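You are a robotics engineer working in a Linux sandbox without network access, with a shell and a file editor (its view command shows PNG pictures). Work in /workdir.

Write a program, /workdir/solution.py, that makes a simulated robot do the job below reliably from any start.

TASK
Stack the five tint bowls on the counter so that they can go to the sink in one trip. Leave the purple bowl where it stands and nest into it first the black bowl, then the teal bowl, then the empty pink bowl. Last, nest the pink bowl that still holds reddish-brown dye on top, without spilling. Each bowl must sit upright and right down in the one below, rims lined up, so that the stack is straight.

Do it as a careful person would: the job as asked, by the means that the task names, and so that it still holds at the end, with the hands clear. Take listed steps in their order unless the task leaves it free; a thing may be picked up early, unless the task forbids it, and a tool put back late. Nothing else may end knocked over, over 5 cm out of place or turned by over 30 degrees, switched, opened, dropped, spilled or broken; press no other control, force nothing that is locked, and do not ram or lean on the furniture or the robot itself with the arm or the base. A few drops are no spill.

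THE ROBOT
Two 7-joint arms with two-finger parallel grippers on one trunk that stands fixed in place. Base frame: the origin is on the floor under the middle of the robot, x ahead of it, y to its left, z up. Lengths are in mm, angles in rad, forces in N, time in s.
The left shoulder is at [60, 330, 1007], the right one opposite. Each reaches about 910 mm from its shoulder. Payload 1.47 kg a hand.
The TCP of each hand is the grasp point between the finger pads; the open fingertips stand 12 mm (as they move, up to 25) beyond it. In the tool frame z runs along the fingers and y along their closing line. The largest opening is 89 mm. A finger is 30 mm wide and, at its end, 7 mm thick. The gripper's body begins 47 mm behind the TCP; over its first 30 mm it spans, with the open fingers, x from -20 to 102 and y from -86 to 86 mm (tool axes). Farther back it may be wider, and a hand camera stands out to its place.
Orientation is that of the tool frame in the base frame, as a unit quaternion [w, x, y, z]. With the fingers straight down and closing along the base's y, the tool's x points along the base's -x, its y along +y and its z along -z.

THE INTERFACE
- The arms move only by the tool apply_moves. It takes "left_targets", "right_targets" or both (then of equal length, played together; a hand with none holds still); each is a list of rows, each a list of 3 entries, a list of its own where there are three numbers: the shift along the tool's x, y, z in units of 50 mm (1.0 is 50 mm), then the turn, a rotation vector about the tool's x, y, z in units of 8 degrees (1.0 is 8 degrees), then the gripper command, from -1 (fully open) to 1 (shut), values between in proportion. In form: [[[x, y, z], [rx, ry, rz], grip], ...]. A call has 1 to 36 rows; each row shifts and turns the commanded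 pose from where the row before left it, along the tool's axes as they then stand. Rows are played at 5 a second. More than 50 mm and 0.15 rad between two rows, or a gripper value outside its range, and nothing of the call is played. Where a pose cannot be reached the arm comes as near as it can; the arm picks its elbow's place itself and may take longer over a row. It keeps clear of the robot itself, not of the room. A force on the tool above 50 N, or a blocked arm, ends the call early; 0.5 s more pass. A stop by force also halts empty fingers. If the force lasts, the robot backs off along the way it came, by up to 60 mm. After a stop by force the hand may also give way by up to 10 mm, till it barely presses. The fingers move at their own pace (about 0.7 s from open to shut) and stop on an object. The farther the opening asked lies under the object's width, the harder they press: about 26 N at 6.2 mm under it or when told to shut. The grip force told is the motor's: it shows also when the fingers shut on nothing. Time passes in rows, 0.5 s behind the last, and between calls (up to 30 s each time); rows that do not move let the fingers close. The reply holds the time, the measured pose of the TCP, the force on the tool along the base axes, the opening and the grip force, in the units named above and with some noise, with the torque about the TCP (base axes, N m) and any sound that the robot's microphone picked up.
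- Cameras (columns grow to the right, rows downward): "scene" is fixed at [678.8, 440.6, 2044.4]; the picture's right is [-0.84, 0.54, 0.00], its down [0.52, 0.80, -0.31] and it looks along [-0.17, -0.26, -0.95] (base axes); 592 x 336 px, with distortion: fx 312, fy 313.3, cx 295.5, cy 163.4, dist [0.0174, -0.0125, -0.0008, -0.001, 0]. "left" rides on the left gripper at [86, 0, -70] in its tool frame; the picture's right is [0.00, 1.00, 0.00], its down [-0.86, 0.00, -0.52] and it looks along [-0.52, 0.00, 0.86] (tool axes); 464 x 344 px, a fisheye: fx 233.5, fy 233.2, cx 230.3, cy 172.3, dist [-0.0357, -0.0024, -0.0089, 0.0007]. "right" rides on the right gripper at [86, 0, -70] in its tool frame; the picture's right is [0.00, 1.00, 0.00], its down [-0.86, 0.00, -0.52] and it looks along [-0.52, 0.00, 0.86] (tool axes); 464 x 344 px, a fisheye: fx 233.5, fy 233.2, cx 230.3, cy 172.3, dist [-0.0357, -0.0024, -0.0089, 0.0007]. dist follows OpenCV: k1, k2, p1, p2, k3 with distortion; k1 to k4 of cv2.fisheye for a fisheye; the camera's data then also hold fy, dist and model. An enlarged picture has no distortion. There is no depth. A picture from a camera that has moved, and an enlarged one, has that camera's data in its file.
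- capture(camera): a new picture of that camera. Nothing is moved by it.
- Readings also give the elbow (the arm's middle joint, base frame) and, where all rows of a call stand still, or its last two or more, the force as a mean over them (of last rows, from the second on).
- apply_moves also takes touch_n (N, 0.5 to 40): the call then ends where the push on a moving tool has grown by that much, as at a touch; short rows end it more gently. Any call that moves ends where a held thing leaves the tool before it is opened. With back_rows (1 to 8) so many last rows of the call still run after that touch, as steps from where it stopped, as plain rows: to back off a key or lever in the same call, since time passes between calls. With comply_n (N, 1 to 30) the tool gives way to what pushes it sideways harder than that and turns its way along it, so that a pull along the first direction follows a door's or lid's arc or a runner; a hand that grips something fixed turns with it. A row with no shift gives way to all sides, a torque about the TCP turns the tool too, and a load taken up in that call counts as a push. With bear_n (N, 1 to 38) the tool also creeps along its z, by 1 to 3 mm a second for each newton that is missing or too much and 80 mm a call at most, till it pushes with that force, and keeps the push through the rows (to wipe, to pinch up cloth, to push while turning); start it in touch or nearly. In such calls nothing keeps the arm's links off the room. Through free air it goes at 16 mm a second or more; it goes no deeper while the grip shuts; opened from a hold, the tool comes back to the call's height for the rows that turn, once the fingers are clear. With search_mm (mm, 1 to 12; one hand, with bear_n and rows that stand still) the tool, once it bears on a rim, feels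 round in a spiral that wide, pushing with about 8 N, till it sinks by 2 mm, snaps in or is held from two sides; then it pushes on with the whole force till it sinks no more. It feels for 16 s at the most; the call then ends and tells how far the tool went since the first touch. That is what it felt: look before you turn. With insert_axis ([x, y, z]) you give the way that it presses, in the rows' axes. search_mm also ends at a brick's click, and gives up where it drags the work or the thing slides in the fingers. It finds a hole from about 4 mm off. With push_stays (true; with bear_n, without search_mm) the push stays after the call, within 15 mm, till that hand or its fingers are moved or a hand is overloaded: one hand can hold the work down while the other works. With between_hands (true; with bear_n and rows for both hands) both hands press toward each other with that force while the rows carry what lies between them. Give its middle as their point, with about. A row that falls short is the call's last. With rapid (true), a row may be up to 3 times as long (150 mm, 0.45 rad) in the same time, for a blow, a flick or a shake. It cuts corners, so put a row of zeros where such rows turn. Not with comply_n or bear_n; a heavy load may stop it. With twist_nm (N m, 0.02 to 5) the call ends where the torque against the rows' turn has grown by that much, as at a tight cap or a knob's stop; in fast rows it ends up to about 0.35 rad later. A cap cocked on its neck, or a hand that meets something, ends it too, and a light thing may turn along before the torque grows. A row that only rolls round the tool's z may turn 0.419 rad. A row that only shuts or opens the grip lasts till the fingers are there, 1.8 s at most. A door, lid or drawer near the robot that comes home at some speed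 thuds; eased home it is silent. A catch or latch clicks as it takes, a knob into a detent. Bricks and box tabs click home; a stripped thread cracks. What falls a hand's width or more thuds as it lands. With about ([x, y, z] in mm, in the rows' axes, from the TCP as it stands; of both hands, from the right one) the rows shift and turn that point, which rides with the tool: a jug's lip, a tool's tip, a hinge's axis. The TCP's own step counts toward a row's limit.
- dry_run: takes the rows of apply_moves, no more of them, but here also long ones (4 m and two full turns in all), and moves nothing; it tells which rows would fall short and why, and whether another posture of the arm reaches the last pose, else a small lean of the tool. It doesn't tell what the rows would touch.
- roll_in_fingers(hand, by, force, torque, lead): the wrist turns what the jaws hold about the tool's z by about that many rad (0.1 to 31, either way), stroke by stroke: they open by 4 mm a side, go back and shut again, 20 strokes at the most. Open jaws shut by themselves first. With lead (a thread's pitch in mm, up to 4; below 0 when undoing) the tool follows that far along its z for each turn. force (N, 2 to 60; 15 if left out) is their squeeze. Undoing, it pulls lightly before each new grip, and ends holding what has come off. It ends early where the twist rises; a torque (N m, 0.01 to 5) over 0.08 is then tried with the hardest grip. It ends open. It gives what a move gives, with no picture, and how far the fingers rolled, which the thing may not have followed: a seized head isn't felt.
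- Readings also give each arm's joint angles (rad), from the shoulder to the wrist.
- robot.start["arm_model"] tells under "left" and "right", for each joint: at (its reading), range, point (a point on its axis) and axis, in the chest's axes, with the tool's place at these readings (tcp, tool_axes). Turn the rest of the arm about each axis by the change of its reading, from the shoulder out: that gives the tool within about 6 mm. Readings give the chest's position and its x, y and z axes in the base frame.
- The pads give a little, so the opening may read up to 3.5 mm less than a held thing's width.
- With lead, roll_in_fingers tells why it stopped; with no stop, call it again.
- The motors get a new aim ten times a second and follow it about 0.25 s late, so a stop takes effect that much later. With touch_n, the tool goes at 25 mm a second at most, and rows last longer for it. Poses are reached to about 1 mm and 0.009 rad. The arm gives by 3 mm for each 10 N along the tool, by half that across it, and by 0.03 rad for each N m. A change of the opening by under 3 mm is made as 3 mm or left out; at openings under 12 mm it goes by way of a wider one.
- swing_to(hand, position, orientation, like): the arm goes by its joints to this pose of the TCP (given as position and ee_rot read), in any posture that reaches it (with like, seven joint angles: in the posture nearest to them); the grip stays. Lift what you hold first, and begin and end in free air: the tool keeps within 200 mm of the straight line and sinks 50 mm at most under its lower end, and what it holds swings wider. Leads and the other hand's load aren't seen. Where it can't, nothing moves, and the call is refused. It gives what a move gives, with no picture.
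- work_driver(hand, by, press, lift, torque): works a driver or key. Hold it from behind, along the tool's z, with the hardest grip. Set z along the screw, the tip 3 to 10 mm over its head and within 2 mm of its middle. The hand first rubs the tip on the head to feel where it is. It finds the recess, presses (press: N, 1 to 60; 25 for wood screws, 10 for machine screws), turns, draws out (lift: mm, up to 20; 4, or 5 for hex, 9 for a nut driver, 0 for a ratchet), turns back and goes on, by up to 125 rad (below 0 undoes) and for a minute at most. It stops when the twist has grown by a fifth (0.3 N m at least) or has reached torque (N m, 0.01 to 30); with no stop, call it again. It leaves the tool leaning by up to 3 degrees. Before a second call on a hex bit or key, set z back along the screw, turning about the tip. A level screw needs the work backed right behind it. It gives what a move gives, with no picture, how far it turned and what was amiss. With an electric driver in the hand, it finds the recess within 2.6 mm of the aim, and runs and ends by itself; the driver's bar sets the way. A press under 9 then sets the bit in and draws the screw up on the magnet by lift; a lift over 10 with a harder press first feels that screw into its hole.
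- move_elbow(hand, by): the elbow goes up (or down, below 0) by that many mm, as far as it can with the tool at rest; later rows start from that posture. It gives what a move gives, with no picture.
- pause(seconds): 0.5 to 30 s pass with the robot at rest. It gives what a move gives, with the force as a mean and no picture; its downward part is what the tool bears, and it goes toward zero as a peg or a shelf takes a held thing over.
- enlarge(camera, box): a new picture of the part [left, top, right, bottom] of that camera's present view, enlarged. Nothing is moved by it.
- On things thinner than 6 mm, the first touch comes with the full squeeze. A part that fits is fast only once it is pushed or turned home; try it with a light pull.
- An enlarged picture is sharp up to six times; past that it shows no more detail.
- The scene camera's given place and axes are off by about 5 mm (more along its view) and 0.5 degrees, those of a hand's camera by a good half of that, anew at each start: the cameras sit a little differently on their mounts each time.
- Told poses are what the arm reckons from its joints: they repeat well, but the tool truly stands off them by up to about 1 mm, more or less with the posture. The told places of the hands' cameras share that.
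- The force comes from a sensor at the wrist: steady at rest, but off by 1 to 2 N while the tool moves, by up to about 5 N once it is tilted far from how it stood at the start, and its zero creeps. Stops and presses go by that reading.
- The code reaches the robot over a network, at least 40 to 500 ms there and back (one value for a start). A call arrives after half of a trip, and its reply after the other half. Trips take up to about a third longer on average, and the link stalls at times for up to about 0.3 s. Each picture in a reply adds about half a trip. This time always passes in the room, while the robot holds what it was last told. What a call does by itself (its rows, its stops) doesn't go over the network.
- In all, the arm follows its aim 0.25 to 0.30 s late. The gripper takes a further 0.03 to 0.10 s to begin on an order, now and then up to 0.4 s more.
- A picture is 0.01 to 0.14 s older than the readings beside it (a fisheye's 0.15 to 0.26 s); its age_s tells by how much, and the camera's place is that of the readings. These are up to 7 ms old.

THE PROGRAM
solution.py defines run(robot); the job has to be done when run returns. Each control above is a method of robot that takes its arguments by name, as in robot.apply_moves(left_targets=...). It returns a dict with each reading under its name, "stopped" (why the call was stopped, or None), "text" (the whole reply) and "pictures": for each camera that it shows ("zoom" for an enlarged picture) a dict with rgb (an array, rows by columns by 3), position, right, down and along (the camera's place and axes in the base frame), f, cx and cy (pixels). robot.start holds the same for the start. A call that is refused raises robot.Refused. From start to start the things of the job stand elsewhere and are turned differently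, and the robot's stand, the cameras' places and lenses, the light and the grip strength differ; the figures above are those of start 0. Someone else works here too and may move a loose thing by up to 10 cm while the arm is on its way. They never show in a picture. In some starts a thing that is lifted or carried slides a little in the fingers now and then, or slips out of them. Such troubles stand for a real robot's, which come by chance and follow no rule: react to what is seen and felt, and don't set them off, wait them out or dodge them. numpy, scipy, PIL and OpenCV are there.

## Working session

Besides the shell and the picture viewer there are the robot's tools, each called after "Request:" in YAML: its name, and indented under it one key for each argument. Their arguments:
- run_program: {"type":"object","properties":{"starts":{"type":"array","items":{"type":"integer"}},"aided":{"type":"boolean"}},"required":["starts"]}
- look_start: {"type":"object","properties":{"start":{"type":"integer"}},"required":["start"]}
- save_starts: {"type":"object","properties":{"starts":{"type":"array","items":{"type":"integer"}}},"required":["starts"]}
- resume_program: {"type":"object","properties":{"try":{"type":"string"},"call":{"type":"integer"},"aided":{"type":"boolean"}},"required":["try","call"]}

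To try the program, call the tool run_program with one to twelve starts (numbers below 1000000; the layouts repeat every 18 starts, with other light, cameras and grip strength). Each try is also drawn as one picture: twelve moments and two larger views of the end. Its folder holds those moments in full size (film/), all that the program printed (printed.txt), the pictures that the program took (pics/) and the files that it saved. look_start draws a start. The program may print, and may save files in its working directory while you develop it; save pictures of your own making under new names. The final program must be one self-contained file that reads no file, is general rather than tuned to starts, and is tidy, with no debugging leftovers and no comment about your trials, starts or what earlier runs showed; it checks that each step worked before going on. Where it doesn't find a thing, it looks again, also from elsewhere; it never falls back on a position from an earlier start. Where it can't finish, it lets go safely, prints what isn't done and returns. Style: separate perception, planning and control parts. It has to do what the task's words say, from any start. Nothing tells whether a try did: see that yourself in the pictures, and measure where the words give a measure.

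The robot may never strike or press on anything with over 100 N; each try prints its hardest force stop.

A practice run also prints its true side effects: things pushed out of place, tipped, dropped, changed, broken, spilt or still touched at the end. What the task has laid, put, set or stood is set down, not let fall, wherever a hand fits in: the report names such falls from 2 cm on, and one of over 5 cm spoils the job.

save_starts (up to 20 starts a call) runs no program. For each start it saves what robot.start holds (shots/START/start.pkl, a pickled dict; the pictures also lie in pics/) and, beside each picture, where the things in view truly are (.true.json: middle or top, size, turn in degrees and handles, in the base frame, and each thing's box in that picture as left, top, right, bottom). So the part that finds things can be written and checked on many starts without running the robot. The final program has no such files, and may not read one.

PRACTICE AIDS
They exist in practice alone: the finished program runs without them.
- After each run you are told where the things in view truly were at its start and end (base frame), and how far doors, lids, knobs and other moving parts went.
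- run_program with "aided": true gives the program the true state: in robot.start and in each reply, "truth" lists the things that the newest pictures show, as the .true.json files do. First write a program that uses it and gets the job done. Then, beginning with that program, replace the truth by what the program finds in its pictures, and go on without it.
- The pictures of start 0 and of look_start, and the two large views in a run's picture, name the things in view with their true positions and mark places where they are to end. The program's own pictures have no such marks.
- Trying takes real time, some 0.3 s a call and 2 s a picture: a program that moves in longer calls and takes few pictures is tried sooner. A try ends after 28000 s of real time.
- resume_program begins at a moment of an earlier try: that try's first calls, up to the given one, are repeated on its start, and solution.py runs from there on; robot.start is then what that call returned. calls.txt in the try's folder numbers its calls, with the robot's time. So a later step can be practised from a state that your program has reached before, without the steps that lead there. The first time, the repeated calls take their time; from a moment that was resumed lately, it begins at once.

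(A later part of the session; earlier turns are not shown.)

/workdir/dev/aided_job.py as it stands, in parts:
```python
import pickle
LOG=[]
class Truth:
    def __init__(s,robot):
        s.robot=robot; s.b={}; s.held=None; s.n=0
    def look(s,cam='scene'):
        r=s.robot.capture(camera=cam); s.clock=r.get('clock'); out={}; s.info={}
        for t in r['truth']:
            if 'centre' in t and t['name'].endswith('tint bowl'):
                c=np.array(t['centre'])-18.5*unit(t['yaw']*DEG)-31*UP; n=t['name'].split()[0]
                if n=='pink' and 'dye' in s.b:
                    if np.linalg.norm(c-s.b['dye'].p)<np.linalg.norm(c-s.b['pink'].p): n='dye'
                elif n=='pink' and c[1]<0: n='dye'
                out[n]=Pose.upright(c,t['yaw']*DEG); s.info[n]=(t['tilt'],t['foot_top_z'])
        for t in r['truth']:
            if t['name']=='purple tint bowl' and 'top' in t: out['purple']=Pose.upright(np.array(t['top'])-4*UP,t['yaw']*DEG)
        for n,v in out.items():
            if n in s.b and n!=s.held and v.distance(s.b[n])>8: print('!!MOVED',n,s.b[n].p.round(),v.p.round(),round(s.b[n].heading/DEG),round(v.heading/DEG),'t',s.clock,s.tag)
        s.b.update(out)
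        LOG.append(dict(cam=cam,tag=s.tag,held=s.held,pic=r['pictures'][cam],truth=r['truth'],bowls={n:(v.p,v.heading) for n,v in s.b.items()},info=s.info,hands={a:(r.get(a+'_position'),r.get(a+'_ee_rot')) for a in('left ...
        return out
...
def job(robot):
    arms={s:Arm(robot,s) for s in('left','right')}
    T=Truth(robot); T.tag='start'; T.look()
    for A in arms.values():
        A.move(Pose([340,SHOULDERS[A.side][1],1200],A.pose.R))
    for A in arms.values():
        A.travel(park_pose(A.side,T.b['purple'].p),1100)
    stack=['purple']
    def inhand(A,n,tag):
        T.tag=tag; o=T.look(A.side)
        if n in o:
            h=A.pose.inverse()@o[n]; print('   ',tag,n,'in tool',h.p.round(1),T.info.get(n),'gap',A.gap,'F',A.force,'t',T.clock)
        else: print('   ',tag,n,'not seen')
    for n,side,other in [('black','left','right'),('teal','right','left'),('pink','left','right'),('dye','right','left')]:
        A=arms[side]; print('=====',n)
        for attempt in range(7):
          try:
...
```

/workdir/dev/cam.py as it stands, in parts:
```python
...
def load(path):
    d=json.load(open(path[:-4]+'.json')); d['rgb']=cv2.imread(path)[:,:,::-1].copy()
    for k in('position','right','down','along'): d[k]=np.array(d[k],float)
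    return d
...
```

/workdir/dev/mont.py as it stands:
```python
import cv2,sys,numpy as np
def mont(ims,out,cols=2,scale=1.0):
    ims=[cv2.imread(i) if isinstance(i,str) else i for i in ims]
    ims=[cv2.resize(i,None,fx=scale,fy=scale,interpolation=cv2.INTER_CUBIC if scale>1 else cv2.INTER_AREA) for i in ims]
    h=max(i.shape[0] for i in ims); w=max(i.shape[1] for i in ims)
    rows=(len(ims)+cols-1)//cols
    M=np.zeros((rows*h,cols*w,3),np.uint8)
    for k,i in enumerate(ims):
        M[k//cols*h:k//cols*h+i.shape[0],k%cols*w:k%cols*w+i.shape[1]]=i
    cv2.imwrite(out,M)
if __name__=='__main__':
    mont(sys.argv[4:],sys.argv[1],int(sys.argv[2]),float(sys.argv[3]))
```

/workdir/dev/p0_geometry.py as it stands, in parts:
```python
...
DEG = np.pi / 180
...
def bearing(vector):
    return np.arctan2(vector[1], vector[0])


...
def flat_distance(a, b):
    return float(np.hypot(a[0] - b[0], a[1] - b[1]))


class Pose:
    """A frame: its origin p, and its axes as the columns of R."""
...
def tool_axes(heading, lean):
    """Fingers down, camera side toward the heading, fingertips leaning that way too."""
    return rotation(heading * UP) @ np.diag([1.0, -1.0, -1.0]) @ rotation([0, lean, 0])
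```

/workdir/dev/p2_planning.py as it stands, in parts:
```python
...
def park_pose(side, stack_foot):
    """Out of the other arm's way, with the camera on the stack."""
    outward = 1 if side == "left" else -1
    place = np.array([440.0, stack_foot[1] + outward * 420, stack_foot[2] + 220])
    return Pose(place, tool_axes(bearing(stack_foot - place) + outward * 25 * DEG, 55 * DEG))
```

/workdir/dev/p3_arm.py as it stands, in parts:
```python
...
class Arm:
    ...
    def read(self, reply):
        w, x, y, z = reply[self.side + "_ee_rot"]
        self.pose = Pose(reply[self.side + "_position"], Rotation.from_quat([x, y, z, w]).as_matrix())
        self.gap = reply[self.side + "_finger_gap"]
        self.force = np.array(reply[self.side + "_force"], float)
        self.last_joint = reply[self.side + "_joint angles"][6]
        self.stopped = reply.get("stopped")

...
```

View /workdir/pics/a.png

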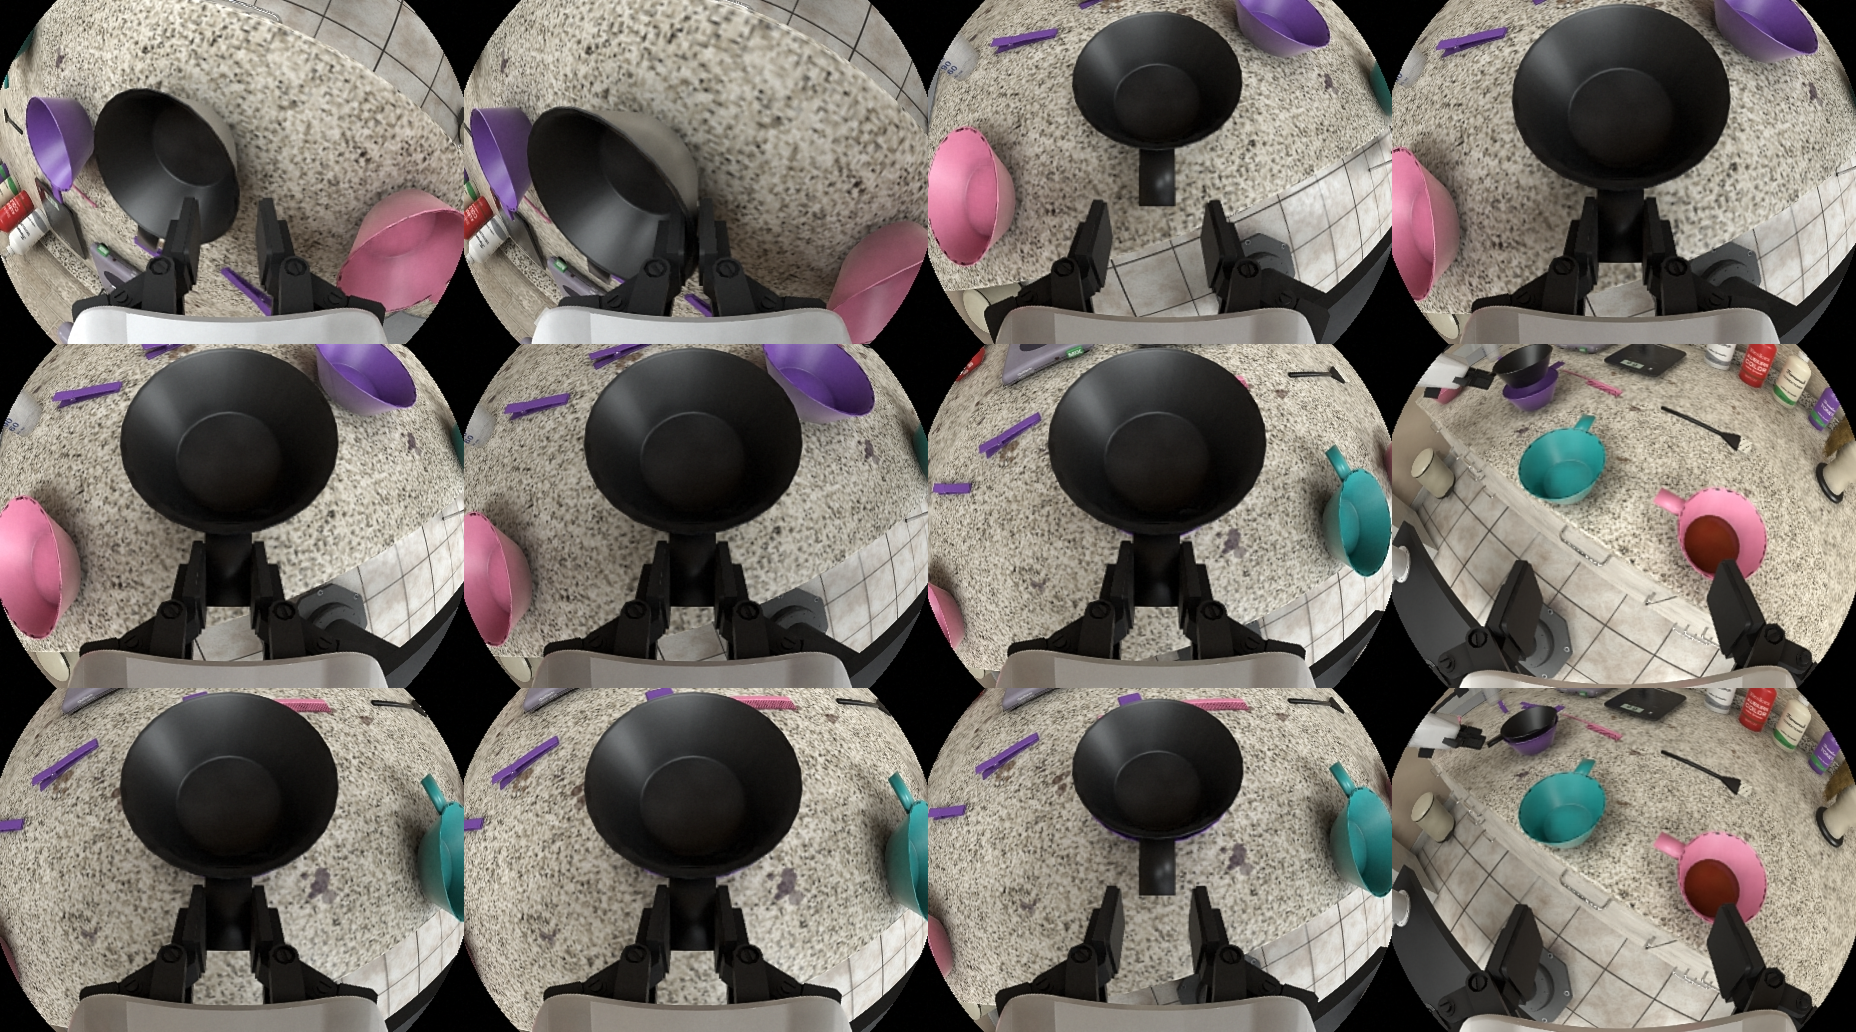

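```bash
cd /workdir; python3 - <<'EOF'
import re
s=open('dev/p2_planning.py').read()
s=s.replace('''    place = np.array([440.0, stack_foot[1] + outward * 420, stack_foot[2] + 220])
    return Pose(place, tool_axes(bearing(stack_foot - place) + outward * 25 * DEG, 55 * DEG))''','''    place = np.array([500.0, stack_foot[1] + outward * 360, stack_foot[2] + 190])
    return Pose(place, tool_axes(bearing(stack_foot - place) + outward * 15 * DEG, 70 * DEG))''')
open('dev/p2_planning.py','w').write(s)
s=open('dev/aided_job.py').read()
s=s.replace("import pickle\n","import pickle\n_f=open('dbg.txt','w')\n_p=print\ndef print(*a):\n    _p(*a,file=_f,flush=True)\n    if str(a[0]).startswith('!!'): _p(*a)\nnp.set_printoptions(suppress=True)\n")
s=s.replace("""                    if np.linalg.norm(c-s.b['dye'].p)<np.linalg.norm(c-s.b['pink'].p): n='dye'""","""                    if flat_distance(s.b['dye'].p,s.b['pink'].p)<20:
                        if c[2]>s.b['pink'].p[2]+6: n='dye'
                    elif np.linalg.norm(c-s.b['dye'].p)<np.linalg.norm(c-s.b['pink'].p): n='dye'""")
s=s.replace("s.info={}","s.info={}; s.clock=[a.pose.p.round() for a in s.arms.values()]")
s=s.replace("T=Truth(robot);","T=Truth(robot); T.arms=arms;")
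s=s.replace("hands={a:(r.get(a+'_position'),r.get(a+'_ee_rot')) for a in('left','right')}","hands={k:(a.pose.p,a.pose.R,a.gap) for k,a in s.arms.items()}")
s=s.replace(",'t',T.clock)",")")
s=s.replace("    stack=['purple']\n","    stack=['purple']; T.tag='parked'; T.look('left'); T.look('right')\n")
open('dev/aided_job.py','w').write(s)
EOF
cat dev/p0_geometry.py dev/p2_planning.py dev/p3_arm.py dev/aided_job.py > solution.py
```

```text
(no output)
```

Request:
run_program:
  starts: [6,7,8,9,10,11,12,13,14,15,16,17]
  aided: true

```text
start 6: the program ran to its end; ended at 235 s after 120 calls; force stops 0; side effects: none; picture: runs/006_start6/film.png
truly, at the start (base frame, mm): black tint bowl middle [772.0, 246.0, 936.0], turned -94.0 degrees; purple tint bowl top [802.0, 65.0, 909.0], turned -178.0 degrees; teal tint bowl middle [747.0, -136.0, 936.0], turned -175.0 degrees; black bowl top [773.0, 264.0, 909.0], turned -94.0 degrees; pink tint bowl middle [661.0, 462.0, 936.0], turned 99.0 degrees; teal bowl top [765.0, -134.0, 909.0], turned -175.0 degrees; pink tint bowl middle [749.0, -402.0, 936.0], turned -163.0 degrees; pink tint bowl top [664.0, 444.0, 909.0], turned 99.0 degrees
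truly, at the end (base frame, mm): black tint bowl middle [789.0, 78.0, 950.0], turned 138.0 degrees; teal tint bowl middle [790.0, 52.0, 966.0], turned -133.0 degrees; pink tint bowl middle [785.0, 72.0, 980.0], turned 161.0 degrees; teal bowl top [803.0, 66.0, 940.0], turned -133.0 degrees; pink tint bowl middle [787.0, 57.0, 996.0], turned -152.0 degrees; pink tint bowl top [803.0, 66.0, 954.0], turned 161.0 degrees; second purple clip jaw middle [900.0, 397.0, 917.0], turned to -0.0 degrees (shut 0.0, open 28.0); purple sectioning clip middle [899.0, 395.0, 910.0], turned -110.0 degrees
truly, parts that move: second purple clip jaw turns from 0 (shut) to 28 (open) degrees: -0 at the start, -0 to -0 on the way, -0 at the end; tint drawer slides from 0 (shut) to 352 (open) mm: 0 at the start, 0 to 0 on the way, 0 at the end; first purple clip jaw turns from 0 (shut) to 28 (open) degrees: -0 at the start, -0 to -0 on the way, -0 at the end; color mixer start button slides from 0 (shut) to 3 (open) mm: -0 at the start, -0 to -0 on the way, -0 at the end; foil drawer slides from 0 (shut) to 352 (open) mm: 0 at the start, 0 to 0 on the way, 0 at the end; color scale tare button slides from 0 (shut) to 2 (open) mm: -0 at the start, -0 to -0 on the way, -0 at the end; top roller drawer slides from 0 (shut) to 352 (open) mm: 0 at the start, 0 to 0 on the way, 0 at the end; top perm drawer slides from 0 (shut) to 352 (open) mm: 0 at the start, 0 to 0 on the way, 0 at the end

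start 7: the program ran to its end; ended at 226 s after 136 calls; force stops 0; side effects: none; picture: runs/006_start7/film.png
truly, at the start (base frame, mm): black tint bowl middle [680.0, 180.0, 936.0], turned 0.0 degrees; purple tint bowl top [721.0, 0.0, 909.0], turned 0.0 degrees; teal tint bowl middle [679.0, -190.0, 936.0], turned 0.0 degrees; black bowl top [661.0, 180.0, 909.0], turned 0.0 degrees; pink tint bowl middle [668.0, 384.0, 936.0], turned 174.0 degrees; teal bowl top [661.0, -190.0, 909.0], turned 0.0 degrees; pink tint bowl middle [683.0, -371.0, 936.0], turned -161.0 degrees; pink tint bowl top [686.0, 382.0, 909.0], turned 174.0 degrees
truly, at the end (base frame, mm): black tint bowl middle [706.0, 7.0, 950.0], turned 153.0 degrees; teal tint bowl middle [706.0, -9.0, 966.0], turned -154.0 degrees; pink tint bowl middle [706.0, 7.0, 983.0], turned 153.0 degrees; teal bowl top [723.0, -1.0, 940.0], turned -154.0 degrees; pink tint bowl middle [706.0, -9.0, 999.0], turned -153.0 degrees; pink tint bowl top [723.0, -1.0, 956.0], turned 153.0 degrees; second purple clip jaw middle [831.0, 319.0, 917.0], turned to -0.0 degrees (shut 0.0, open 28.0); purple sectioning clip middle [830.0, 317.0, 910.0], turned -110.0 degrees; black tint brush middle [850.0, -375.0, 908.0], turned -86.0 degrees; first purple clip jaw middle [861.0, 179.0, 917.0], turned to -0.0 degrees (shut 0.0, open 28.0); purple sectioning clip middle [861.0, 177.0, 910.0], turned -80.0 degrees
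truly, parts that move: second purple clip jaw turns from 0 (shut) to 28 (open) degrees: -0 at the start, -0 to -0 on the way, -0 at the end; first purple clip jaw turns from 0 (shut) to 28 (open) degrees: -0 at the start, -0 to -0 on the way, -0 at the end; tint drawer slides from 0 (shut) to 352 (open) mm: 0 at the start, 0 to 0 on the way, 0 at the end; foil drawer slides from 0 (shut) to 352 (open) mm: 0 at the start, 0 to 0 on the way, 0 at the end; color scale tare button slides from 0 (shut) to 2 (open) mm: -0 at the start, -0 to -0 on the way, -0 at the end; top roller drawer slides from 0 (shut) to 352 (open) mm: 0 at the start, 0 to 0 on the way, 0 at the end; top perm drawer slides from 0 (shut) to 352 (open) mm: 0 at the start, 0 to 0 on the way, 0 at the end

start 8: the program ran to its end; ended at 276 s after 154 calls; force stops 0; side effects: none; picture: runs/006_start8/film.png
truly, at the start (base frame, mm): black tint bowl middle [749.0, 260.0, 936.0], turned 0.0 degrees; purple tint bowl top [790.0, 80.0, 909.0], turned 0.0 degrees; teal tint bowl middle [682.0, -115.0, 936.0], turned 70.0 degrees; black bowl top [730.0, 260.0, 909.0], turned 0.0 degrees; pink tint bowl middle [750.0, 516.0, 936.0], turned -45.0 degrees; teal bowl top [676.0, -132.0, 909.0], turned 70.0 degrees; pink tint bowl middle [756.0, -363.0, 936.0], turned -156.0 degrees; pink tint bowl top [737.0, 529.0, 909.0], turned -45.0 degrees
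truly, at the end (base frame, mm): black tint bowl middle [773.0, 82.0, 952.0], turned 163.0 degrees; teal tint bowl middle [775.0, 68.0, 967.0], turned -151.0 degrees; pink tint bowl middle [773.0, 83.0, 983.0], turned 161.0 degrees; teal bowl top [791.0, 77.0, 941.0], turned -151.0 degrees; pink tint bowl middle [774.0, 68.0, 998.0], turned -151.0 degrees; pink tint bowl top [791.0, 77.0, 956.0], turned 161.0 degrees; second purple clip jaw middle [900.0, 399.0, 917.0], turned to -0.0 degrees (shut 0.0, open 28.0); purple sectioning clip middle [899.0, 397.0, 910.0], turned -110.0 degrees
truly, parts that move: second purple clip jaw turns from 0 (shut) to 28 (open) degrees: -0 at the start, -0 to -0 on the way, -0 at the end; foil drawer slides from 0 (shut) to 352 (open) mm: 0 at the start, 0 to 0 on the way, 0 at the end; first purple clip jaw turns from 0 (shut) to 28 (open) degrees: -0 at the start, -0 to -0 on the way, -0 at the end; tint drawer slides from 0 (shut) to 352 (open) mm: 0 at the start, 0 to 0 on the way, 0 at the end; color mixer start button slides from 0 (shut) to 3 (open) mm: -0 at the start, -0 to -0 on the way, -0 at the end; color scale tare button slides from 0 (shut) to 2 (open) mm: -0 at the start, -0 to -0 on the way, -0 at the end; top roller drawer slides from 0 (shut) to 352 (open) mm: 0 at the start, 0 to 0 on the way, 0 at the end; top perm drawer slides from 0 (shut) to 352 (open) mm: 0 at the start, 0 to 0 on the way, 0 at the end

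start 9: the program ran to its end; ended at 262 s after 164 calls; force stops 0; side effects: none; picture: runs/006_start9/film.png
truly, at the start (base frame, mm): black tint bowl middle [702.0, 194.0, 936.0], turned -1.0 degrees; purple tint bowl top [740.0, -4.0, 909.0], turned 0.0 degrees; teal tint bowl middle [704.0, -214.0, 936.0], turned -74.0 degrees; black bowl top [683.0, 194.0, 909.0], turned -1.0 degrees; pink tint bowl middle [700.0, 379.0, 936.0], turned -70.0 degrees; teal bowl top [699.0, -196.0, 909.0], turned -74.0 degrees; pink tint bowl middle [703.0, -468.0, 936.0], turned 85.0 degrees; pink tint bowl top [694.0, 396.0, 909.0], turned -70.0 degrees
truly, at the end (base frame, mm): black tint bowl middle [724.0, 3.0, 950.0], turned 153.0 degrees; teal tint bowl middle [724.0, -13.0, 966.0], turned -155.0 degrees; pink tint bowl middle [724.0, 4.0, 982.0], turned 154.0 degrees; teal bowl top [741.0, -5.0, 940.0], turned -155.0 degrees; pink tint bowl middle [724.0, -13.0, 999.0], turned -154.0 degrees; pink tint bowl top [741.0, -4.0, 956.0], turned 154.0 degrees; second purple clip jaw middle [850.0, 316.0, 917.0], turned to -0.0 degrees (shut 0.0, open 28.0); purple sectioning clip middle [849.0, 314.0, 910.0], turned -110.0 degrees; tint drawer middle [738.0, 262.0, 770.0], slid to 0.0 (shut 0.0, open 352.0); black tint brush middle [869.0, -379.0, 908.0], turned -86.0 degrees
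truly, parts that move: second purple clip jaw turns from 0 (shut) to 28 (open) degrees: -0 at the start, -0 to -0 on the way, -0 at the end; tint drawer slides from 0 (shut) to 352 (open) mm: 0 at the start, 0 to 0 on the way, 0 at the end; first purple clip jaw turns from 0 (shut) to 28 (open) degrees: -0 at the start, -0 to -0 on the way, -0 at the end; color mixer start button slides from 0 (shut) to 3 (open) mm: -0 at the start, -0 to -0 on the way, -0 at the end; foil drawer slides from 0 (shut) to 352 (open) mm: 0 at the start, 0 to 0 on the way, 0 at the end; color scale tare button slides from 0 (shut) to 2 (open) mm: -0 at the start, -0 to -0 on the way, -0 at the end; top perm drawer slides from 0 (shut) to 352 (open) mm: 0 at the start, 0 to 0 on the way, 0 at the end; top roller drawer slides from 0 (shut) to 352 (open) mm: 0 at the start, 0 to 0 on the way, 0 at the end

start 10: the program ran to its end; ended at 207 s after 122 calls; force stops 0; side effects: none; picture: runs/006_start10/film.png
truly, at the start (base frame, mm): black tint bowl middle [630.0, 296.0, 936.0], turned 77.0 degrees; purple tint bowl top [689.0, 50.0, 909.0], turned 0.0 degrees; teal tint bowl middle [639.0, -133.0, 936.0], turned -111.0 degrees; black bowl top [626.0, 278.0, 909.0], turned 77.0 degrees; pink tint bowl middle [684.0, 531.0, 936.0], turned 0.0 degrees; teal bowl top [646.0, -116.0, 909.0], turned -111.0 degrees; pink tint bowl middle [603.0, -395.0, 936.0], turned 95.0 degrees; pink tint bowl top [665.0, 531.0, 909.0], turned 0.0 degrees; purple tint bowl middle [708.0, 50.0, 936.0], turned 0.0 degrees
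truly, at the end (base frame, mm): black tint bowl middle [675.0, 57.0, 951.0], turned 155.0 degrees; teal tint bowl middle [676.0, 40.0, 967.0], turned -150.0 degrees; pink tint bowl middle [675.0, 57.0, 984.0], turned 156.0 degrees; teal bowl top [692.0, 49.0, 941.0], turned -150.0 degrees; pink tint bowl middle [676.0, 40.0, 1000.0], turned -149.0 degrees; pink tint bowl top [692.0, 49.0, 957.0], turned 156.0 degrees; second purple clip jaw middle [799.0, 369.0, 917.0], turned to -0.0 degrees (shut 0.0, open 28.0); purple sectioning clip middle [798.0, 367.0, 910.0], turned -110.0 degrees; black tint brush middle [818.0, -325.0, 908.0], turned -86.0 degrees; first purple clip jaw middle [829.0, 229.0, 917.0], turned to -0.0 degrees (shut 0.0, open 28.0); purple sectioning clip middle [829.0, 227.0, 910.0], turned -80.0 degrees; tint drawer middle [738.0, 262.0, 770.0], slid to 0.0 (shut 0.0, open 352.0); foil drawer middle [738.0, -163.0, 770.0], slid to 0.0 (shut 0.0, open 352.0); measuring beaker middle [880.0, 560.0, 955.0], turned -90.0 degrees; purple tint bowl middle [710.0, 50.0, 936.0], turned 0.0 degrees; pink tail comb middle [809.0, -15.0, 907.0], turned -95.0 degrees
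truly, parts that move: second purple clip jaw turns from 0 (shut) to 28 (open) degrees: -0 at the start, -0 to -0 on the way, -0 at the end; first purple clip jaw turns from 0 (shut) to 28 (open) degrees: -0 at the start, -0 to -0 on the way, -0 at the end; tint drawer slides from 0 (shut) to 352 (open) mm: 0 at the start, 0 to 0 on the way, 0 at the end; foil drawer slides from 0 (shut) to 352 (open) mm: 0 at the start, 0 to 0 on the way, 0 at the end; color scale tare button slides from 0 (shut) to 2 (open) mm: -0 at the start, -0 to -0 on the way, -0 at the end; top roller drawer slides from 0 (shut) to 352 (open) mm: 0 at the start, 0 to 0 on the way, 0 at the end; color mixer start button slides from 0 (shut) to 3 (open) mm: -0 at the start, -0 to -0 on the way, -0 at the end

start 11: the program ran to its end; ended at 282 s after 136 calls; force stops 0; side effects: none; picture: runs/006_start11/film.png
truly, at the start (base frame, mm): black tint bowl middle [667.0, 180.0, 936.0], turned 0.0 degrees; purple tint bowl top [708.0, 0.0, 909.0], turned 0.0 degrees; teal tint bowl middle [678.0, -210.0, 936.0], turned 104.0 degrees; black bowl top [648.0, 180.0, 909.0], turned 0.0 degrees; pink tint bowl middle [668.0, 388.0, 936.0], turned 90.0 degrees; teal bowl top [683.0, -228.0, 909.0], turned 104.0 degrees; pink tint bowl middle [686.0, -446.0, 936.0], turned -42.0 degrees; pink tint bowl top [668.0, 370.0, 909.0], turned 90.0 degrees
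truly, at the end (base frame, mm): black tint bowl middle [692.0, 8.0, 950.0], turned 153.0 degrees; teal tint bowl middle [692.0, -9.0, 966.0], turned -153.0 degrees; pink tint bowl middle [692.0, 8.0, 982.0], turned 153.0 degrees; teal bowl top [709.0, 0.0, 940.0], turned -153.0 degrees; pink tint bowl middle [692.0, -9.0, 999.0], turned -153.0 degrees; pink tint bowl top [709.0, 0.0, 956.0], turned 153.0 degrees; second purple clip jaw middle [818.0, 319.0, 917.0], turned to -0.0 degrees (shut 0.0, open 28.0); purple sectioning clip middle [817.0, 317.0, 910.0], turned -110.0 degrees; black tint brush middle [837.0, -375.0, 908.0], turned -86.0 degrees; first purple clip jaw middle [848.0, 179.0, 917.0], turned to -0.0 degrees (shut 0.0, open 28.0); purple sectioning clip middle [848.0, 177.0, 910.0], turned -80.0 degrees; purple tint bowl middle [727.0, 0.0, 936.0], turned 1.0 degrees
truly, parts that move: second purple clip jaw turns from 0 (shut) to 28 (open) degrees: -0 at the start, -0 to -0 on the way, -0 at the end; first purple clip jaw turns from 0 (shut) to 28 (open) degrees: -0 at the start, -0 to -0 on the way, -0 at the end; tint drawer slides from 0 (shut) to 352 (open) mm: 0 at the start, 0 to 0 on the way, 0 at the end; foil drawer slides from 0 (shut) to 352 (open) mm: 0 at the start, 0 to 0 on the way, 0 at the end; color scale tare button slides from 0 (shut) to 2 (open) mm: -0 at the start, -0 to -0 on the way, -0 at the end; top roller drawer slides from 0 (shut) to 352 (open) mm: 0 at the start, 0 to 0 on the way, 0 at the end; top perm drawer slides from 0 (shut) to 352 (open) mm: 0 at the start, 0 to 0 on the way, 0 at the end

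start 12: the program crashed; ended at 218 s after 144 calls; force stops 0; side effects: purple tint bowl was pushed out of place; auburn bowl is still touched; picture: runs/006_start12/film.png
truly, at the start (base frame, mm): black tint bowl middle [742.0, 264.0, 936.0], turned 6.0 degrees; purple tint bowl top [740.0, 92.0, 909.0], turned 0.0 degrees; teal tint bowl middle [727.0, -97.0, 936.0], turned -73.0 degrees; black bowl top [724.0, 262.0, 909.0], turned 6.0 degrees; pink tint bowl middle [656.0, 527.0, 936.0], turned 125.0 degrees; teal bowl top [721.0, -79.0, 909.0], turned -73.0 degrees; pink tint bowl middle [683.0, -315.0, 936.0], turned -36.0 degrees; pink tint bowl top [667.0, 512.0, 909.0], turned 125.0 degrees
truly, at the end (base frame, mm): black tint bowl middle [722.0, 297.0, 952.0], turned -177.0 degrees; purple tint bowl top [741.0, 298.0, 909.0], turned 22.0 degrees; teal tint bowl middle [730.0, 283.0, 968.0], turned -126.0 degrees; black bowl top [741.0, 298.0, 925.0], turned -177.0 degrees; pink tint bowl middle [722.0, 298.0, 985.0], turned -177.0 degrees; teal bowl top [741.0, 298.0, 942.0], turned -126.0 degrees; pink tint bowl middle [729.0, 176.0, 1042.0], turned -137.0 degrees; pink tint bowl top [741.0, 299.0, 958.0], turned -177.0 degrees; purple tint bowl middle [758.0, 305.0, 936.0], turned 22.0 degrees; pink tail comb middle [860.0, 27.0, 907.0], turned -95.0 degrees; first purple clip jaw middle [880.0, 271.0, 917.0], turned to -0.0 degrees (shut 0.0, open 28.0); purple sectioning clip middle [880.0, 270.0, 910.0], turned -80.0 degrees; tint drawer middle [738.0, 262.0, 770.0], slid to 0.0 (shut 0.0, open 352.0); color mixer start button middle [985.0, 180.0, 925.0], slid to -0.0 (shut 0.0, open 3.0); second purple clip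 jaw middle [850.0, 412.0, 917.0], turned to -0.0 degrees (shut 0.0, open 28.0); purple sectioning clip middle [849.0, 410.0, 910.0], turned -110.0 degrees
truly, parts that move: second purple clip jaw turns from 0 (shut) to 28 (open) degrees: -0 at the start, -0 to -0 on the way, -0 at the end; tint drawer slides from 0 (shut) to 352 (open) mm: 0 at the start, 0 to 0 on the way, 0 at the end; foil drawer slides from 0 (shut) to 352 (open) mm: 0 at the start, 0 to 0 on the way, 0 at the end; first purple clip jaw turns from 0 (shut) to 28 (open) degrees: -0 at the start, -0 to -0 on the way, -0 at the end; color mixer start button slides from 0 (shut) to 3 (open) mm: -0 at the start, -0 to -0 on the way, -0 at the end; color scale tare button slides from 0 (shut) to 2 (open) mm: -0 at the start, -0 to -0 on the way, -0 at the end; top roller drawer slides from 0 (shut) to 352 (open) mm: 0 at the start, 0 to 0 on the way, 0 at the end; top perm drawer slides from 0 (shut) to 352 (open) mm: 0 at the start, 0 to 0 on the way, 0 at the end
!!MOVED black [739.  93. 921.] [748. 196. 921.] 161 178 t [array([ 500.,  452., 1095.]), array([ 658.,   42., 1088.])] above
!!MOVED teal [740.  93. 938.] [749. 196. 937.] -148 -131 t [array([ 500.,  452., 1095.]), array([ 658.,   42., 1088.])] above
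!!MOVED pink [740.  93. 953.] [748. 196. 954.] 161 178 t [array([ 500.,  452., 1095.]), array([ 658.,   42., 1088.])] above
!!MOVED purple [740.  93. 905.] [749. 196. 905.] 0 17 t [array([ 500.,  452., 1095.]), array([ 658.,   42., 1088.])] above
!!MOVED black [748. 196. 921.] [740. 298. 921.] 178 -177 t [array([ 500.,  452., 1095.]), array([ 677.,  127., 1089.])] above
!!MOVED teal [749. 196. 937.] [741. 298. 937.] -131 -126 t [array([ 500.,  452., 1095.]), array([ 677.,  127., 1089.])] above
!!MOVED pink [748. 196. 954.] [740. 299. 954.] 178 -177 t [array([ 500.,  452., 1095.]), array([ 677.,  127., 1089.])] above
!!MOVED purple [749. 196. 905.] [741. 298. 905.] 17 22 t [array([ 500.,  452., 1095.]), array([ 677.,  127., 1089.])] above
Traceback (most recent call last):
  File "solution.py", line 441, in run
    try: job(robot)
         ~~~^^^^^^^
  File "solution.py", line 481, in job
    seat=Pose.upright(S[-1].p+NEST_STEP*UP,nest_heading(side,plan.grip,S,O)[1])
                                           ~~~~~~~~~~~~~~~~~~~~~~~~~~~~~~~~^^^
TypeError: 'NoneType' object is not subscriptable

start 13: the program ran to its end; ended at 298 s after 153 calls; force stops 0; side effects: none; picture: runs/006_start13/film.png
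truly, at the start (base frame, mm): black tint bowl middle [699.0, 311.0, 936.0], turned 0.0 degrees; purple tint bowl top [740.0, 131.0, 909.0], turned 0.0 degrees; teal tint bowl middle [615.0, -57.0, 936.0], turned -3.0 degrees; black bowl top [680.0, 311.0, 909.0], turned 0.0 degrees; pink tint bowl middle [679.0, 553.0, 936.0], turned 45.0 degrees; teal bowl top [597.0, -56.0, 909.0], turned -3.0 degrees; pink tint bowl middle [710.0, -338.0, 936.0], turned -148.0 degrees; pink tint bowl top [666.0, 540.0, 909.0], turned 45.0 degrees
truly, at the end (base frame, mm): black tint bowl middle [722.0, 136.0, 952.0], turned 164.0 degrees; teal tint bowl middle [725.0, 120.0, 969.0], turned -145.0 degrees; pink tint bowl middle [722.0, 136.0, 985.0], turned 164.0 degrees; teal bowl top [739.0, 131.0, 942.0], turned -145.0 degrees; pink tint bowl middle [725.0, 120.0, 1002.0], turned -146.0 degrees; pink tint bowl top [739.0, 130.0, 958.0], turned 164.0 degrees; second purple clip jaw middle [850.0, 450.0, 917.0], turned to -0.0 degrees (shut 0.0, open 28.0); purple sectioning clip middle [849.0, 448.0, 910.0], turned -110.0 degrees; foil drawer middle [738.0, -163.0, 770.0], slid to 0.0 (shut 0.0, open 352.0); measuring beaker middle [880.0, 560.0, 955.0], turned -90.0 degrees; black tint brush middle [869.0, -244.0, 908.0], turned -86.0 degrees
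truly, parts that move: second purple clip jaw turns from 0 (shut) to 28 (open) degrees: -0 at the start, -0 to -0 on the way, -0 at the end; foil drawer slides from 0 (shut) to 352 (open) mm: 0 at the start, 0 to 0 on the way, 0 at the end; first purple clip jaw turns from 0 (shut) to 28 (open) degrees: -0 at the start, -0 to -0 on the way, -0 at the end; tint drawer slides from 0 (shut) to 352 (open) mm: 0 at the start, 0 to 0 on the way, 0 at the end; color mixer start button slides from 0 (shut) to 3 (open) mm: -0 at the start, -0 to -0 on the way, -0 at the end; color scale tare button slides from 0 (shut) to 2 (open) mm: -0 at the start, -0 to -0 on the way, -0 at the end; top roller drawer slides from 0 (shut) to 352 (open) mm: 0 at the start, 0 to 0 on the way, 0 at the end; top perm drawer slides from 0 (shut) to 352 (open) mm: 0 at the start, 0 to 0 on the way, 0 at the end

start 14: the program ran to its end; ended at 218 s after 122 calls; force stops 0; side effects: none; picture: runs/006_start14/film.png
truly, at the start (base frame, mm): black tint bowl middle [664.0, 245.0, 936.0], turned -11.0 degrees; purple tint bowl top [743.0, 51.0, 909.0], turned -162.0 degrees; teal tint bowl middle [709.0, -140.0, 936.0], turned -167.0 degrees; black bowl top [646.0, 249.0, 909.0], turned -11.0 degrees; pink tint bowl middle [617.0, 491.0, 936.0], turned -81.0 degrees; teal bowl top [727.0, -136.0, 909.0], turned -167.0 degrees; pink tint bowl middle [698.0, -327.0, 936.0], turned -162.0 degrees; pink tint bowl top [614.0, 509.0, 909.0], turned -81.0 degrees
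truly, at the end (base frame, mm): black tint bowl middle [728.0, 61.0, 950.0], turned 153.0 degrees; teal tint bowl middle [729.0, 44.0, 966.0], turned -151.0 degrees; pink tint bowl middle [727.0, 59.0, 982.0], turned 158.0 degrees; teal bowl top [745.0, 53.0, 939.0], turned -151.0 degrees; pink tint bowl middle [729.0, 43.0, 998.0], turned -151.0 degrees; pink tint bowl top [745.0, 52.0, 956.0], turned 158.0 degrees; second purple clip jaw middle [850.0, 382.0, 917.0], turned to -0.0 degrees (shut 0.0, open 28.0); purple sectioning clip middle [849.0, 380.0, 910.0], turned -110.0 degrees; tint drawer middle [738.0, 312.0, 770.0], slid to 0.0 (shut 0.0, open 352.0); black tint brush middle [869.0, -312.0, 908.0], turned -86.0 degrees; foil drawer middle [738.0, -113.0, 770.0], slid to 0.0 (shut 0.0, open 352.0)
truly, parts that move: second purple clip jaw turns from 0 (shut) to 28 (open) degrees: -0 at the start, -0 to -0 on the way, -0 at the end; tint drawer slides from 0 (shut) to 352 (open) mm: 0 at the start, 0 to 0 on the way, 0 at the end; foil drawer slides from 0 (shut) to 352 (open) mm: 0 at the start, 0 to 0 on the way, 0 at the end; first purple clip jaw turns from 0 (shut) to 28 (open) degrees: -0 at the start, -0 to -0 on the way, -0 at the end; color mixer start button slides from 0 (shut) to 3 (open) mm: -0 at the start, -0 to -0 on the way, -0 at the end; color scale tare button slides from 0 (shut) to 2 (open) mm: -0 at the start, -0 to -0 on the way, -0 at the end; top perm drawer slides from 0 (shut) to 352 (open) mm: 0 at the start, 0 to 0 on the way, 0 at the end

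start 15: the program ran to its end; ended at 254 s after 151 calls; force stops 0; side effects: none; picture: runs/006_start15/film.png
truly, at the start (base frame, mm): black tint bowl middle [602.0, 266.0, 936.0], turned 19.0 degrees; purple tint bowl top [611.0, 31.0, 909.0], turned -7.0 degrees; teal tint bowl middle [595.0, -140.0, 936.0], turned 0.0 degrees; black bowl top [584.0, 260.0, 909.0], turned 19.0 degrees; pink tint bowl middle [594.0, 510.0, 936.0], turned 66.0 degrees; teal bowl top [577.0, -140.0, 909.0], turned 0.0 degrees; pink tint bowl middle [597.0, -369.0, 936.0], turned -90.0 degrees; pink tint bowl top [586.0, 493.0, 909.0], turned 66.0 degrees; purple tint bowl middle [629.0, 28.0, 936.0], turned -7.0 degrees
truly, at the end (base frame, mm): black tint bowl middle [597.0, 39.0, 952.0], turned 150.0 degrees; teal tint bowl middle [598.0, 20.0, 966.0], turned -146.0 degrees; black bowl top [614.0, 30.0, 925.0], turned 150.0 degrees; pink tint bowl middle [597.0, 39.0, 981.0], turned 151.0 degrees; teal bowl top [614.0, 30.0, 939.0], turned -146.0 degrees; pink tint bowl middle [598.0, 20.0, 996.0], turned -147.0 degrees; pink tint bowl top [614.0, 30.0, 954.0], turned 151.0 degrees; second purple clip jaw middle [747.0, 369.0, 917.0], turned to -0.0 degrees (shut 0.0, open 28.0); purple sectioning clip middle [746.0, 367.0, 910.0], turned -110.0 degrees; black tint brush middle [766.0, -325.0, 908.0], turned -86.0 degrees; first purple clip jaw middle [777.0, 229.0, 917.0], turned to -0.0 degrees (shut 0.0, open 28.0); purple sectioning clip middle [777.0, 227.0, 910.0], turned -80.0 degrees; tint drawer middle [688.0, 262.0, 770.0], slid to 0.0 (shut 0.0, open 352.0); measuring beaker middle [830.0, 560.0, 955.0], turned -90.0 degrees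; foil drawer middle [688.0, -163.0, 770.0], slid to 0.0 (shut 0.0, open 352.0); purple tint bowl middle [632.0, 27.0, 936.0], turned -8.0 degrees
truly, parts that move: second purple clip jaw turns from 0 (shut) to 28 (open) degrees: -0 at the start, -0 to -0 on the way, -0 at the end; first purple clip jaw turns from 0 (shut) to 28 (open) degrees: -0 at the start, -0 to -0 on the way, -0 at the end; tint drawer slides from 0 (shut) to 352 (open) mm: 0 at the start, 0 to 0 on the way, 0 at the end; foil drawer slides from 0 (shut) to 352 (open) mm: 0 at the start, 0 to 0 on the way, 0 at the end; top roller drawer slides from 0 (shut) to 352 (open) mm: 0 at the start, 0 to 0 on the way, 0 at the end; top perm drawer slides from 0 (shut) to 352 (open) mm: 0 at the start, 0 to 0 on the way, 0 at the end

start 16: the program ran to its end; ended at 196 s after 120 calls; force stops 0; side effects: none; picture: runs/006_start16/film.png
truly, at the start (base frame, mm): black tint bowl middle [599.0, 169.0, 936.0], turned 164.0 degrees; purple tint bowl top [630.0, 0.0, 909.0], turned 0.0 degrees; teal tint bowl middle [607.0, -188.0, 936.0], turned -1.0 degrees; black bowl top [617.0, 164.0, 909.0], turned 164.0 degrees; pink tint bowl middle [589.0, 407.0, 936.0], turned -101.0 degrees; teal bowl top [589.0, -188.0, 909.0], turned -1.0 degrees; pink tint bowl middle [605.0, -420.0, 936.0], turned -118.0 degrees; pink tint bowl top [592.0, 425.0, 909.0], turned -101.0 degrees
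truly, at the end (base frame, mm): black tint bowl middle [615.0, 10.0, 950.0], turned 149.0 degrees; teal tint bowl middle [615.0, -9.0, 965.0], turned -149.0 degrees; pink tint bowl middle [615.0, 10.0, 980.0], turned 150.0 degrees; teal bowl top [631.0, 1.0, 938.0], turned -149.0 degrees; pink tint bowl middle [615.0, -9.0, 996.0], turned -150.0 degrees; pink tint bowl top [631.0, 0.0, 954.0], turned 150.0 degrees; second purple clip jaw middle [740.0, 319.0, 917.0], turned to -0.0 degrees (shut 0.0, open 28.0); purple sectioning clip middle [739.0, 318.0, 910.0], turned -110.0 degrees; black tint brush middle [759.0, -375.0, 908.0], turned -86.0 degrees; first purple clip jaw middle [770.0, 179.0, 917.0], turned to -0.0 degrees (shut 0.0, open 28.0); purple sectioning clip middle [770.0, 177.0, 910.0], turned -80.0 degrees; measuring beaker middle [830.0, 510.0, 955.0], turned -90.0 degrees; tint drawer middle [688.0, 212.0, 770.0], slid to 0.0 (shut 0.0, open 352.0); foil drawer middle [687.0, -213.0, 770.0], slid to 0.0 (shut 0.0, open 352.0); pink tail comb middle [750.0, -65.0, 907.0], turned -95.0 degrees; purple tint bowl middle [649.0, 0.0, 936.0], turned 0.0 degrees
truly, parts that move: second purple clip jaw turns from 0 (shut) to 28 (open) degrees: -0 at the start, -0 to -0 on the way, -0 at the end; first purple clip jaw turns from 0 (shut) to 28 (open) degrees: -0 at the start, -0 to -0 on the way, -0 at the end; tint drawer slides from 0 (shut) to 352 (open) mm: 0 at the start, 0 to 0 on the way, 0 at the end; foil drawer slides from 0 (shut) to 352 (open) mm: 0 at the start, 0 to 0 on the way, 0 at the end; color scale tare button slides from 0 (shut) to 2 (open) mm: -0 at the start, -0 to -0 on the way, -0 at the end; color mixer start button slides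 from 0 (shut) to 3 (open) mm: -0 at the start, -0 to -0 on the way, -0 at the end

start 17: the program ran to its end; ended at 239 s after 136 calls; force stops 0; side effects: none; picture: runs/006_start17/film.png
truly, at the start (base frame, mm): black tint bowl middle [660.0, 217.0, 936.0], turned 16.0 degrees; purple tint bowl top [702.0, 3.0, 909.0], turned 91.0 degrees; teal tint bowl middle [652.0, -161.0, 936.0], turned 10.0 degrees; black bowl top [642.0, 212.0, 909.0], turned 16.0 degrees; pink tint bowl middle [646.0, 422.0, 936.0], turned 101.0 degrees; teal bowl top [634.0, -164.0, 909.0], turned 10.0 degrees; pink tint bowl middle [644.0, -384.0, 936.0], turned -180.0 degrees; pink tint bowl top [649.0, 404.0, 909.0], turned 101.0 degrees; purple tint bowl middle [702.0, 21.0, 936.0], turned 91.0 degrees
truly, at the end (base frame, mm): black tint bowl middle [686.0, 12.0, 950.0], turned 153.0 degrees; teal tint bowl middle [687.0, -5.0, 967.0], turned -152.0 degrees; pink tint bowl middle [686.0, 13.0, 983.0], turned 154.0 degrees; teal bowl top [703.0, 4.0, 940.0], turned -152.0 degrees; pink tint bowl middle [687.0, -4.0, 1000.0], turned -152.0 degrees; pink tint bowl top [703.0, 4.0, 957.0], turned 154.0 degrees; second purple clip jaw middle [815.0, 369.0, 917.0], turned to -0.0 degrees (shut 0.0, open 28.0); purple sectioning clip middle [814.0, 367.0, 910.0], turned -110.0 degrees; black tint brush middle [834.0, -325.0, 908.0], turned -86.0 degrees; first purple clip jaw middle [845.0, 229.0, 917.0], turned to -0.0 degrees (shut 0.0, open 28.0); purple sectioning clip middle [845.0, 227.0, 910.0], turned -80.0 degrees; tint drawer middle [738.0, 262.0, 770.0], slid to 0.0 (shut 0.0, open 352.0); purple tint bowl middle [703.0, 23.0,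 936.0], turned 91.0 degrees; foil drawer middle [738.0, -163.0, 770.0], slid to 0.0 (shut 0.0, open 352.0)
truly, parts that move: second purple clip jaw turns from 0 (shut) to 28 (open) degrees: -0 at the start, -0 to -0 on the way, -0 at the end; first purple clip jaw turns from 0 (shut) to 28 (open) degrees: -0 at the start, -0 to -0 on the way, -0 at the end; tint drawer slides from 0 (shut) to 352 (open) mm: 0 at the start, 0 to 0 on the way, 0 at the end; foil drawer slides from 0 (shut) to 352 (open) mm: 0 at the start, 0 to 0 on the way, 0 at the end; color mixer start button slides from 0 (shut) to 3 (open) mm: -0 at the start, -0 to -0 on the way, -0 at the end; color scale tare button slides from 0 (shut) to 2 (open) mm: -0 at the start, -0 to -0 on the way, -0 at the end; top perm drawer slides from 0 (shut) to 352 (open) mm: 0 at the start, 0 to 0 on the way, 0 at the end
```

```bash
cd /workdir; for s in 6 7 8 9 10 11 12 13 14 15 16 17; do echo "--$s"; grep -E "\(([3-9]|[0-9][0-9]+), " runs/006_start$s/dbg.txt | cut -c1-130; done; sed -n '/===== dye/,$p' runs/006_start12/dbg.txt | grep -v MOVED| cut -c1-130
python3 - <<'EOF'
import pickle,sys
sys.path.insert(0,'dev')
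from mont import mont
L=pickle.load(open('runs/006_start12/log.pkl','rb'))
print([(i,l['cam'][0],l['tag']) for i,l in enumerate(L)][-10:])
mont([l['pic']['rgb'][:,:,::-1] for l in L[-7:-1]],'pics/a.png',3,1.0)
EOF
```

```text
--6
--7
--8
    turned pink in tool [-1.4 39.9 80.9] (3, [903.0, 975.0]) gap 2.9 F [ 0.1 -0.5 -0.5]
--9
--10
--11
--12
    above black in tool [ 32.2  -0.5 113.4] (3, [969.0, 1039.0]) gap 24.0 F [-0.5  0.4  0.5]
    near black in tool [ 32.2  -0.4 113.1] (3, [921.0, 990.0]) gap 24.0 F [-0.2 -0.2  0.7]
    beside dye in tool [ 19.4   1.  116.9] (9, [939.0, 1027.0]) gap 24.0 F [ 0.2  0.1 -1. ]
    above dye in tool [ 18.7   1.4 117.3] (9, [996.0, 1086.0]) gap 24.0 F [ 0.  -0.2 -0.7]
    above dye in tool [ 19.4   0.8 116.1] (9, [998.0, 1088.0]) gap 24.0 F [ 0.  -0.1 -0.9]
--13
    lifted black in tool [ 32.2   0.1 113.7] (3, [918.0, 989.0]) gap 24.0 F [-0.8 -0.1 -0.3]
    beside black in tool [ 31.7  -0.  113.4] (3, [918.0, 989.0]) gap 24.0 F [-1.  -0.3 -0.2]
    above black in tool [ 29.1   0.3 114.5] (6, [962.0, 1043.0]) gap 24.0 F [-0.6 -0.3 -0.1]
    near black in tool [ 30.9  -0.  113.6] (3, [920.0, 991.0]) gap 24.0 F [-0.6 -0.4  1.7]
    above pink in tool [ 30.2   0.5 113.6] (4, [999.0, 1073.0]) gap 24.0 F [-0.7 -0.2 -0.4]
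    near pink in tool [ 30.8  -0.3 113.5] (4, [951.0, 1023.0]) gap 24.0 F [-0.2  0.1  1.1]
    above dye in tool [ 32.4   1.4 112.4] (3, [1019.0, 1091.0]) gap 24.0 F [-0.2 -0.3 -0.6]
    near dye in tool [ 32.1   1.3 113. ] (3, [971.0, 1042.0]) gap 24.0 F [-0.3 -0.2 -0.6]
    touch dye in tool [ 32.1   0.8 112.7] (3, [966.0, 1037.0]) gap 24.0 F [-0.4 -0.1  0.4]
    left dye in tool [ 34.1   0.5 156.9] (3, [966.0, 1037.0]) gap 38.4 F [-0.1 -0.2  0.4]
--14
--15
--16
--17
===== dye
Turn -36 -140 46 [ 11. -60.  60.]
    open dye in tool [ 0.9 36.4 77.4] (0, [905.0, 966.0]) gap 32.0 F [-0.1 -0.1 -0.1]
    shut dye in tool [ 1.4 38.7 78.5] (1, [904.0, 968.0]) gap 6.4 F [ 0.4 -0.1  0.1]
    turned dye in tool [ 0.9 38.7 79.3] (1, [907.0, 972.0]) gap 6.4 F [ 0.   0.1 -1. ]
    left dye in tool [  1.6  37.7 122.9] (0, [905.0, 966.0]) gap 32.0 F [ 0.2 -0.2 -0.1]
Pick -175 0 8 [98. -0. 62.]
    open dye in tool [ 34.4  -0.8 111. ] (0, [905.0, 966.0]) gap 52.0 F [-0.2  0.1  0.2]
    shut dye in tool [ 34.5  -0.7 111. ] (0, [905.0, 966.0]) gap 24.0 F [-0.2  0.2  0.1]
    lifted dye in tool [ 34.2  -0.7 110.8] (0, [926.0, 988.0]) gap 24.0 F [ 0.2  0.  -1. ]
    beside dye in tool [ 19.4   1.  116.9] (9, [939.0, 1027.0]) gap 24.0 F [ 0.2  0.1 -1. ]
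    above dye in tool [ 18.7   1.4 117.3] (9, [996.0, 1086.0]) gap 24.0 F [ 0.  -0.2 -0.7]
    above dye in tool [ 19.4   0.8 116.1] (9, [998.0, 1088.0]) gap 24.0 F [ 0.  -0.1 -0.9]
[(57, 's', 'survey'), (58, 'r', 'pregrasp'), (59, 'r', 'open'), (60, 'r', 'shut'), (61, 'r', 'lifted'), (62, 'r', 'beside'), (63, 'r', 'above'), (64, 'l', 'above'), (65, 'r', 'above'), (66, 'l', 'above')]
```

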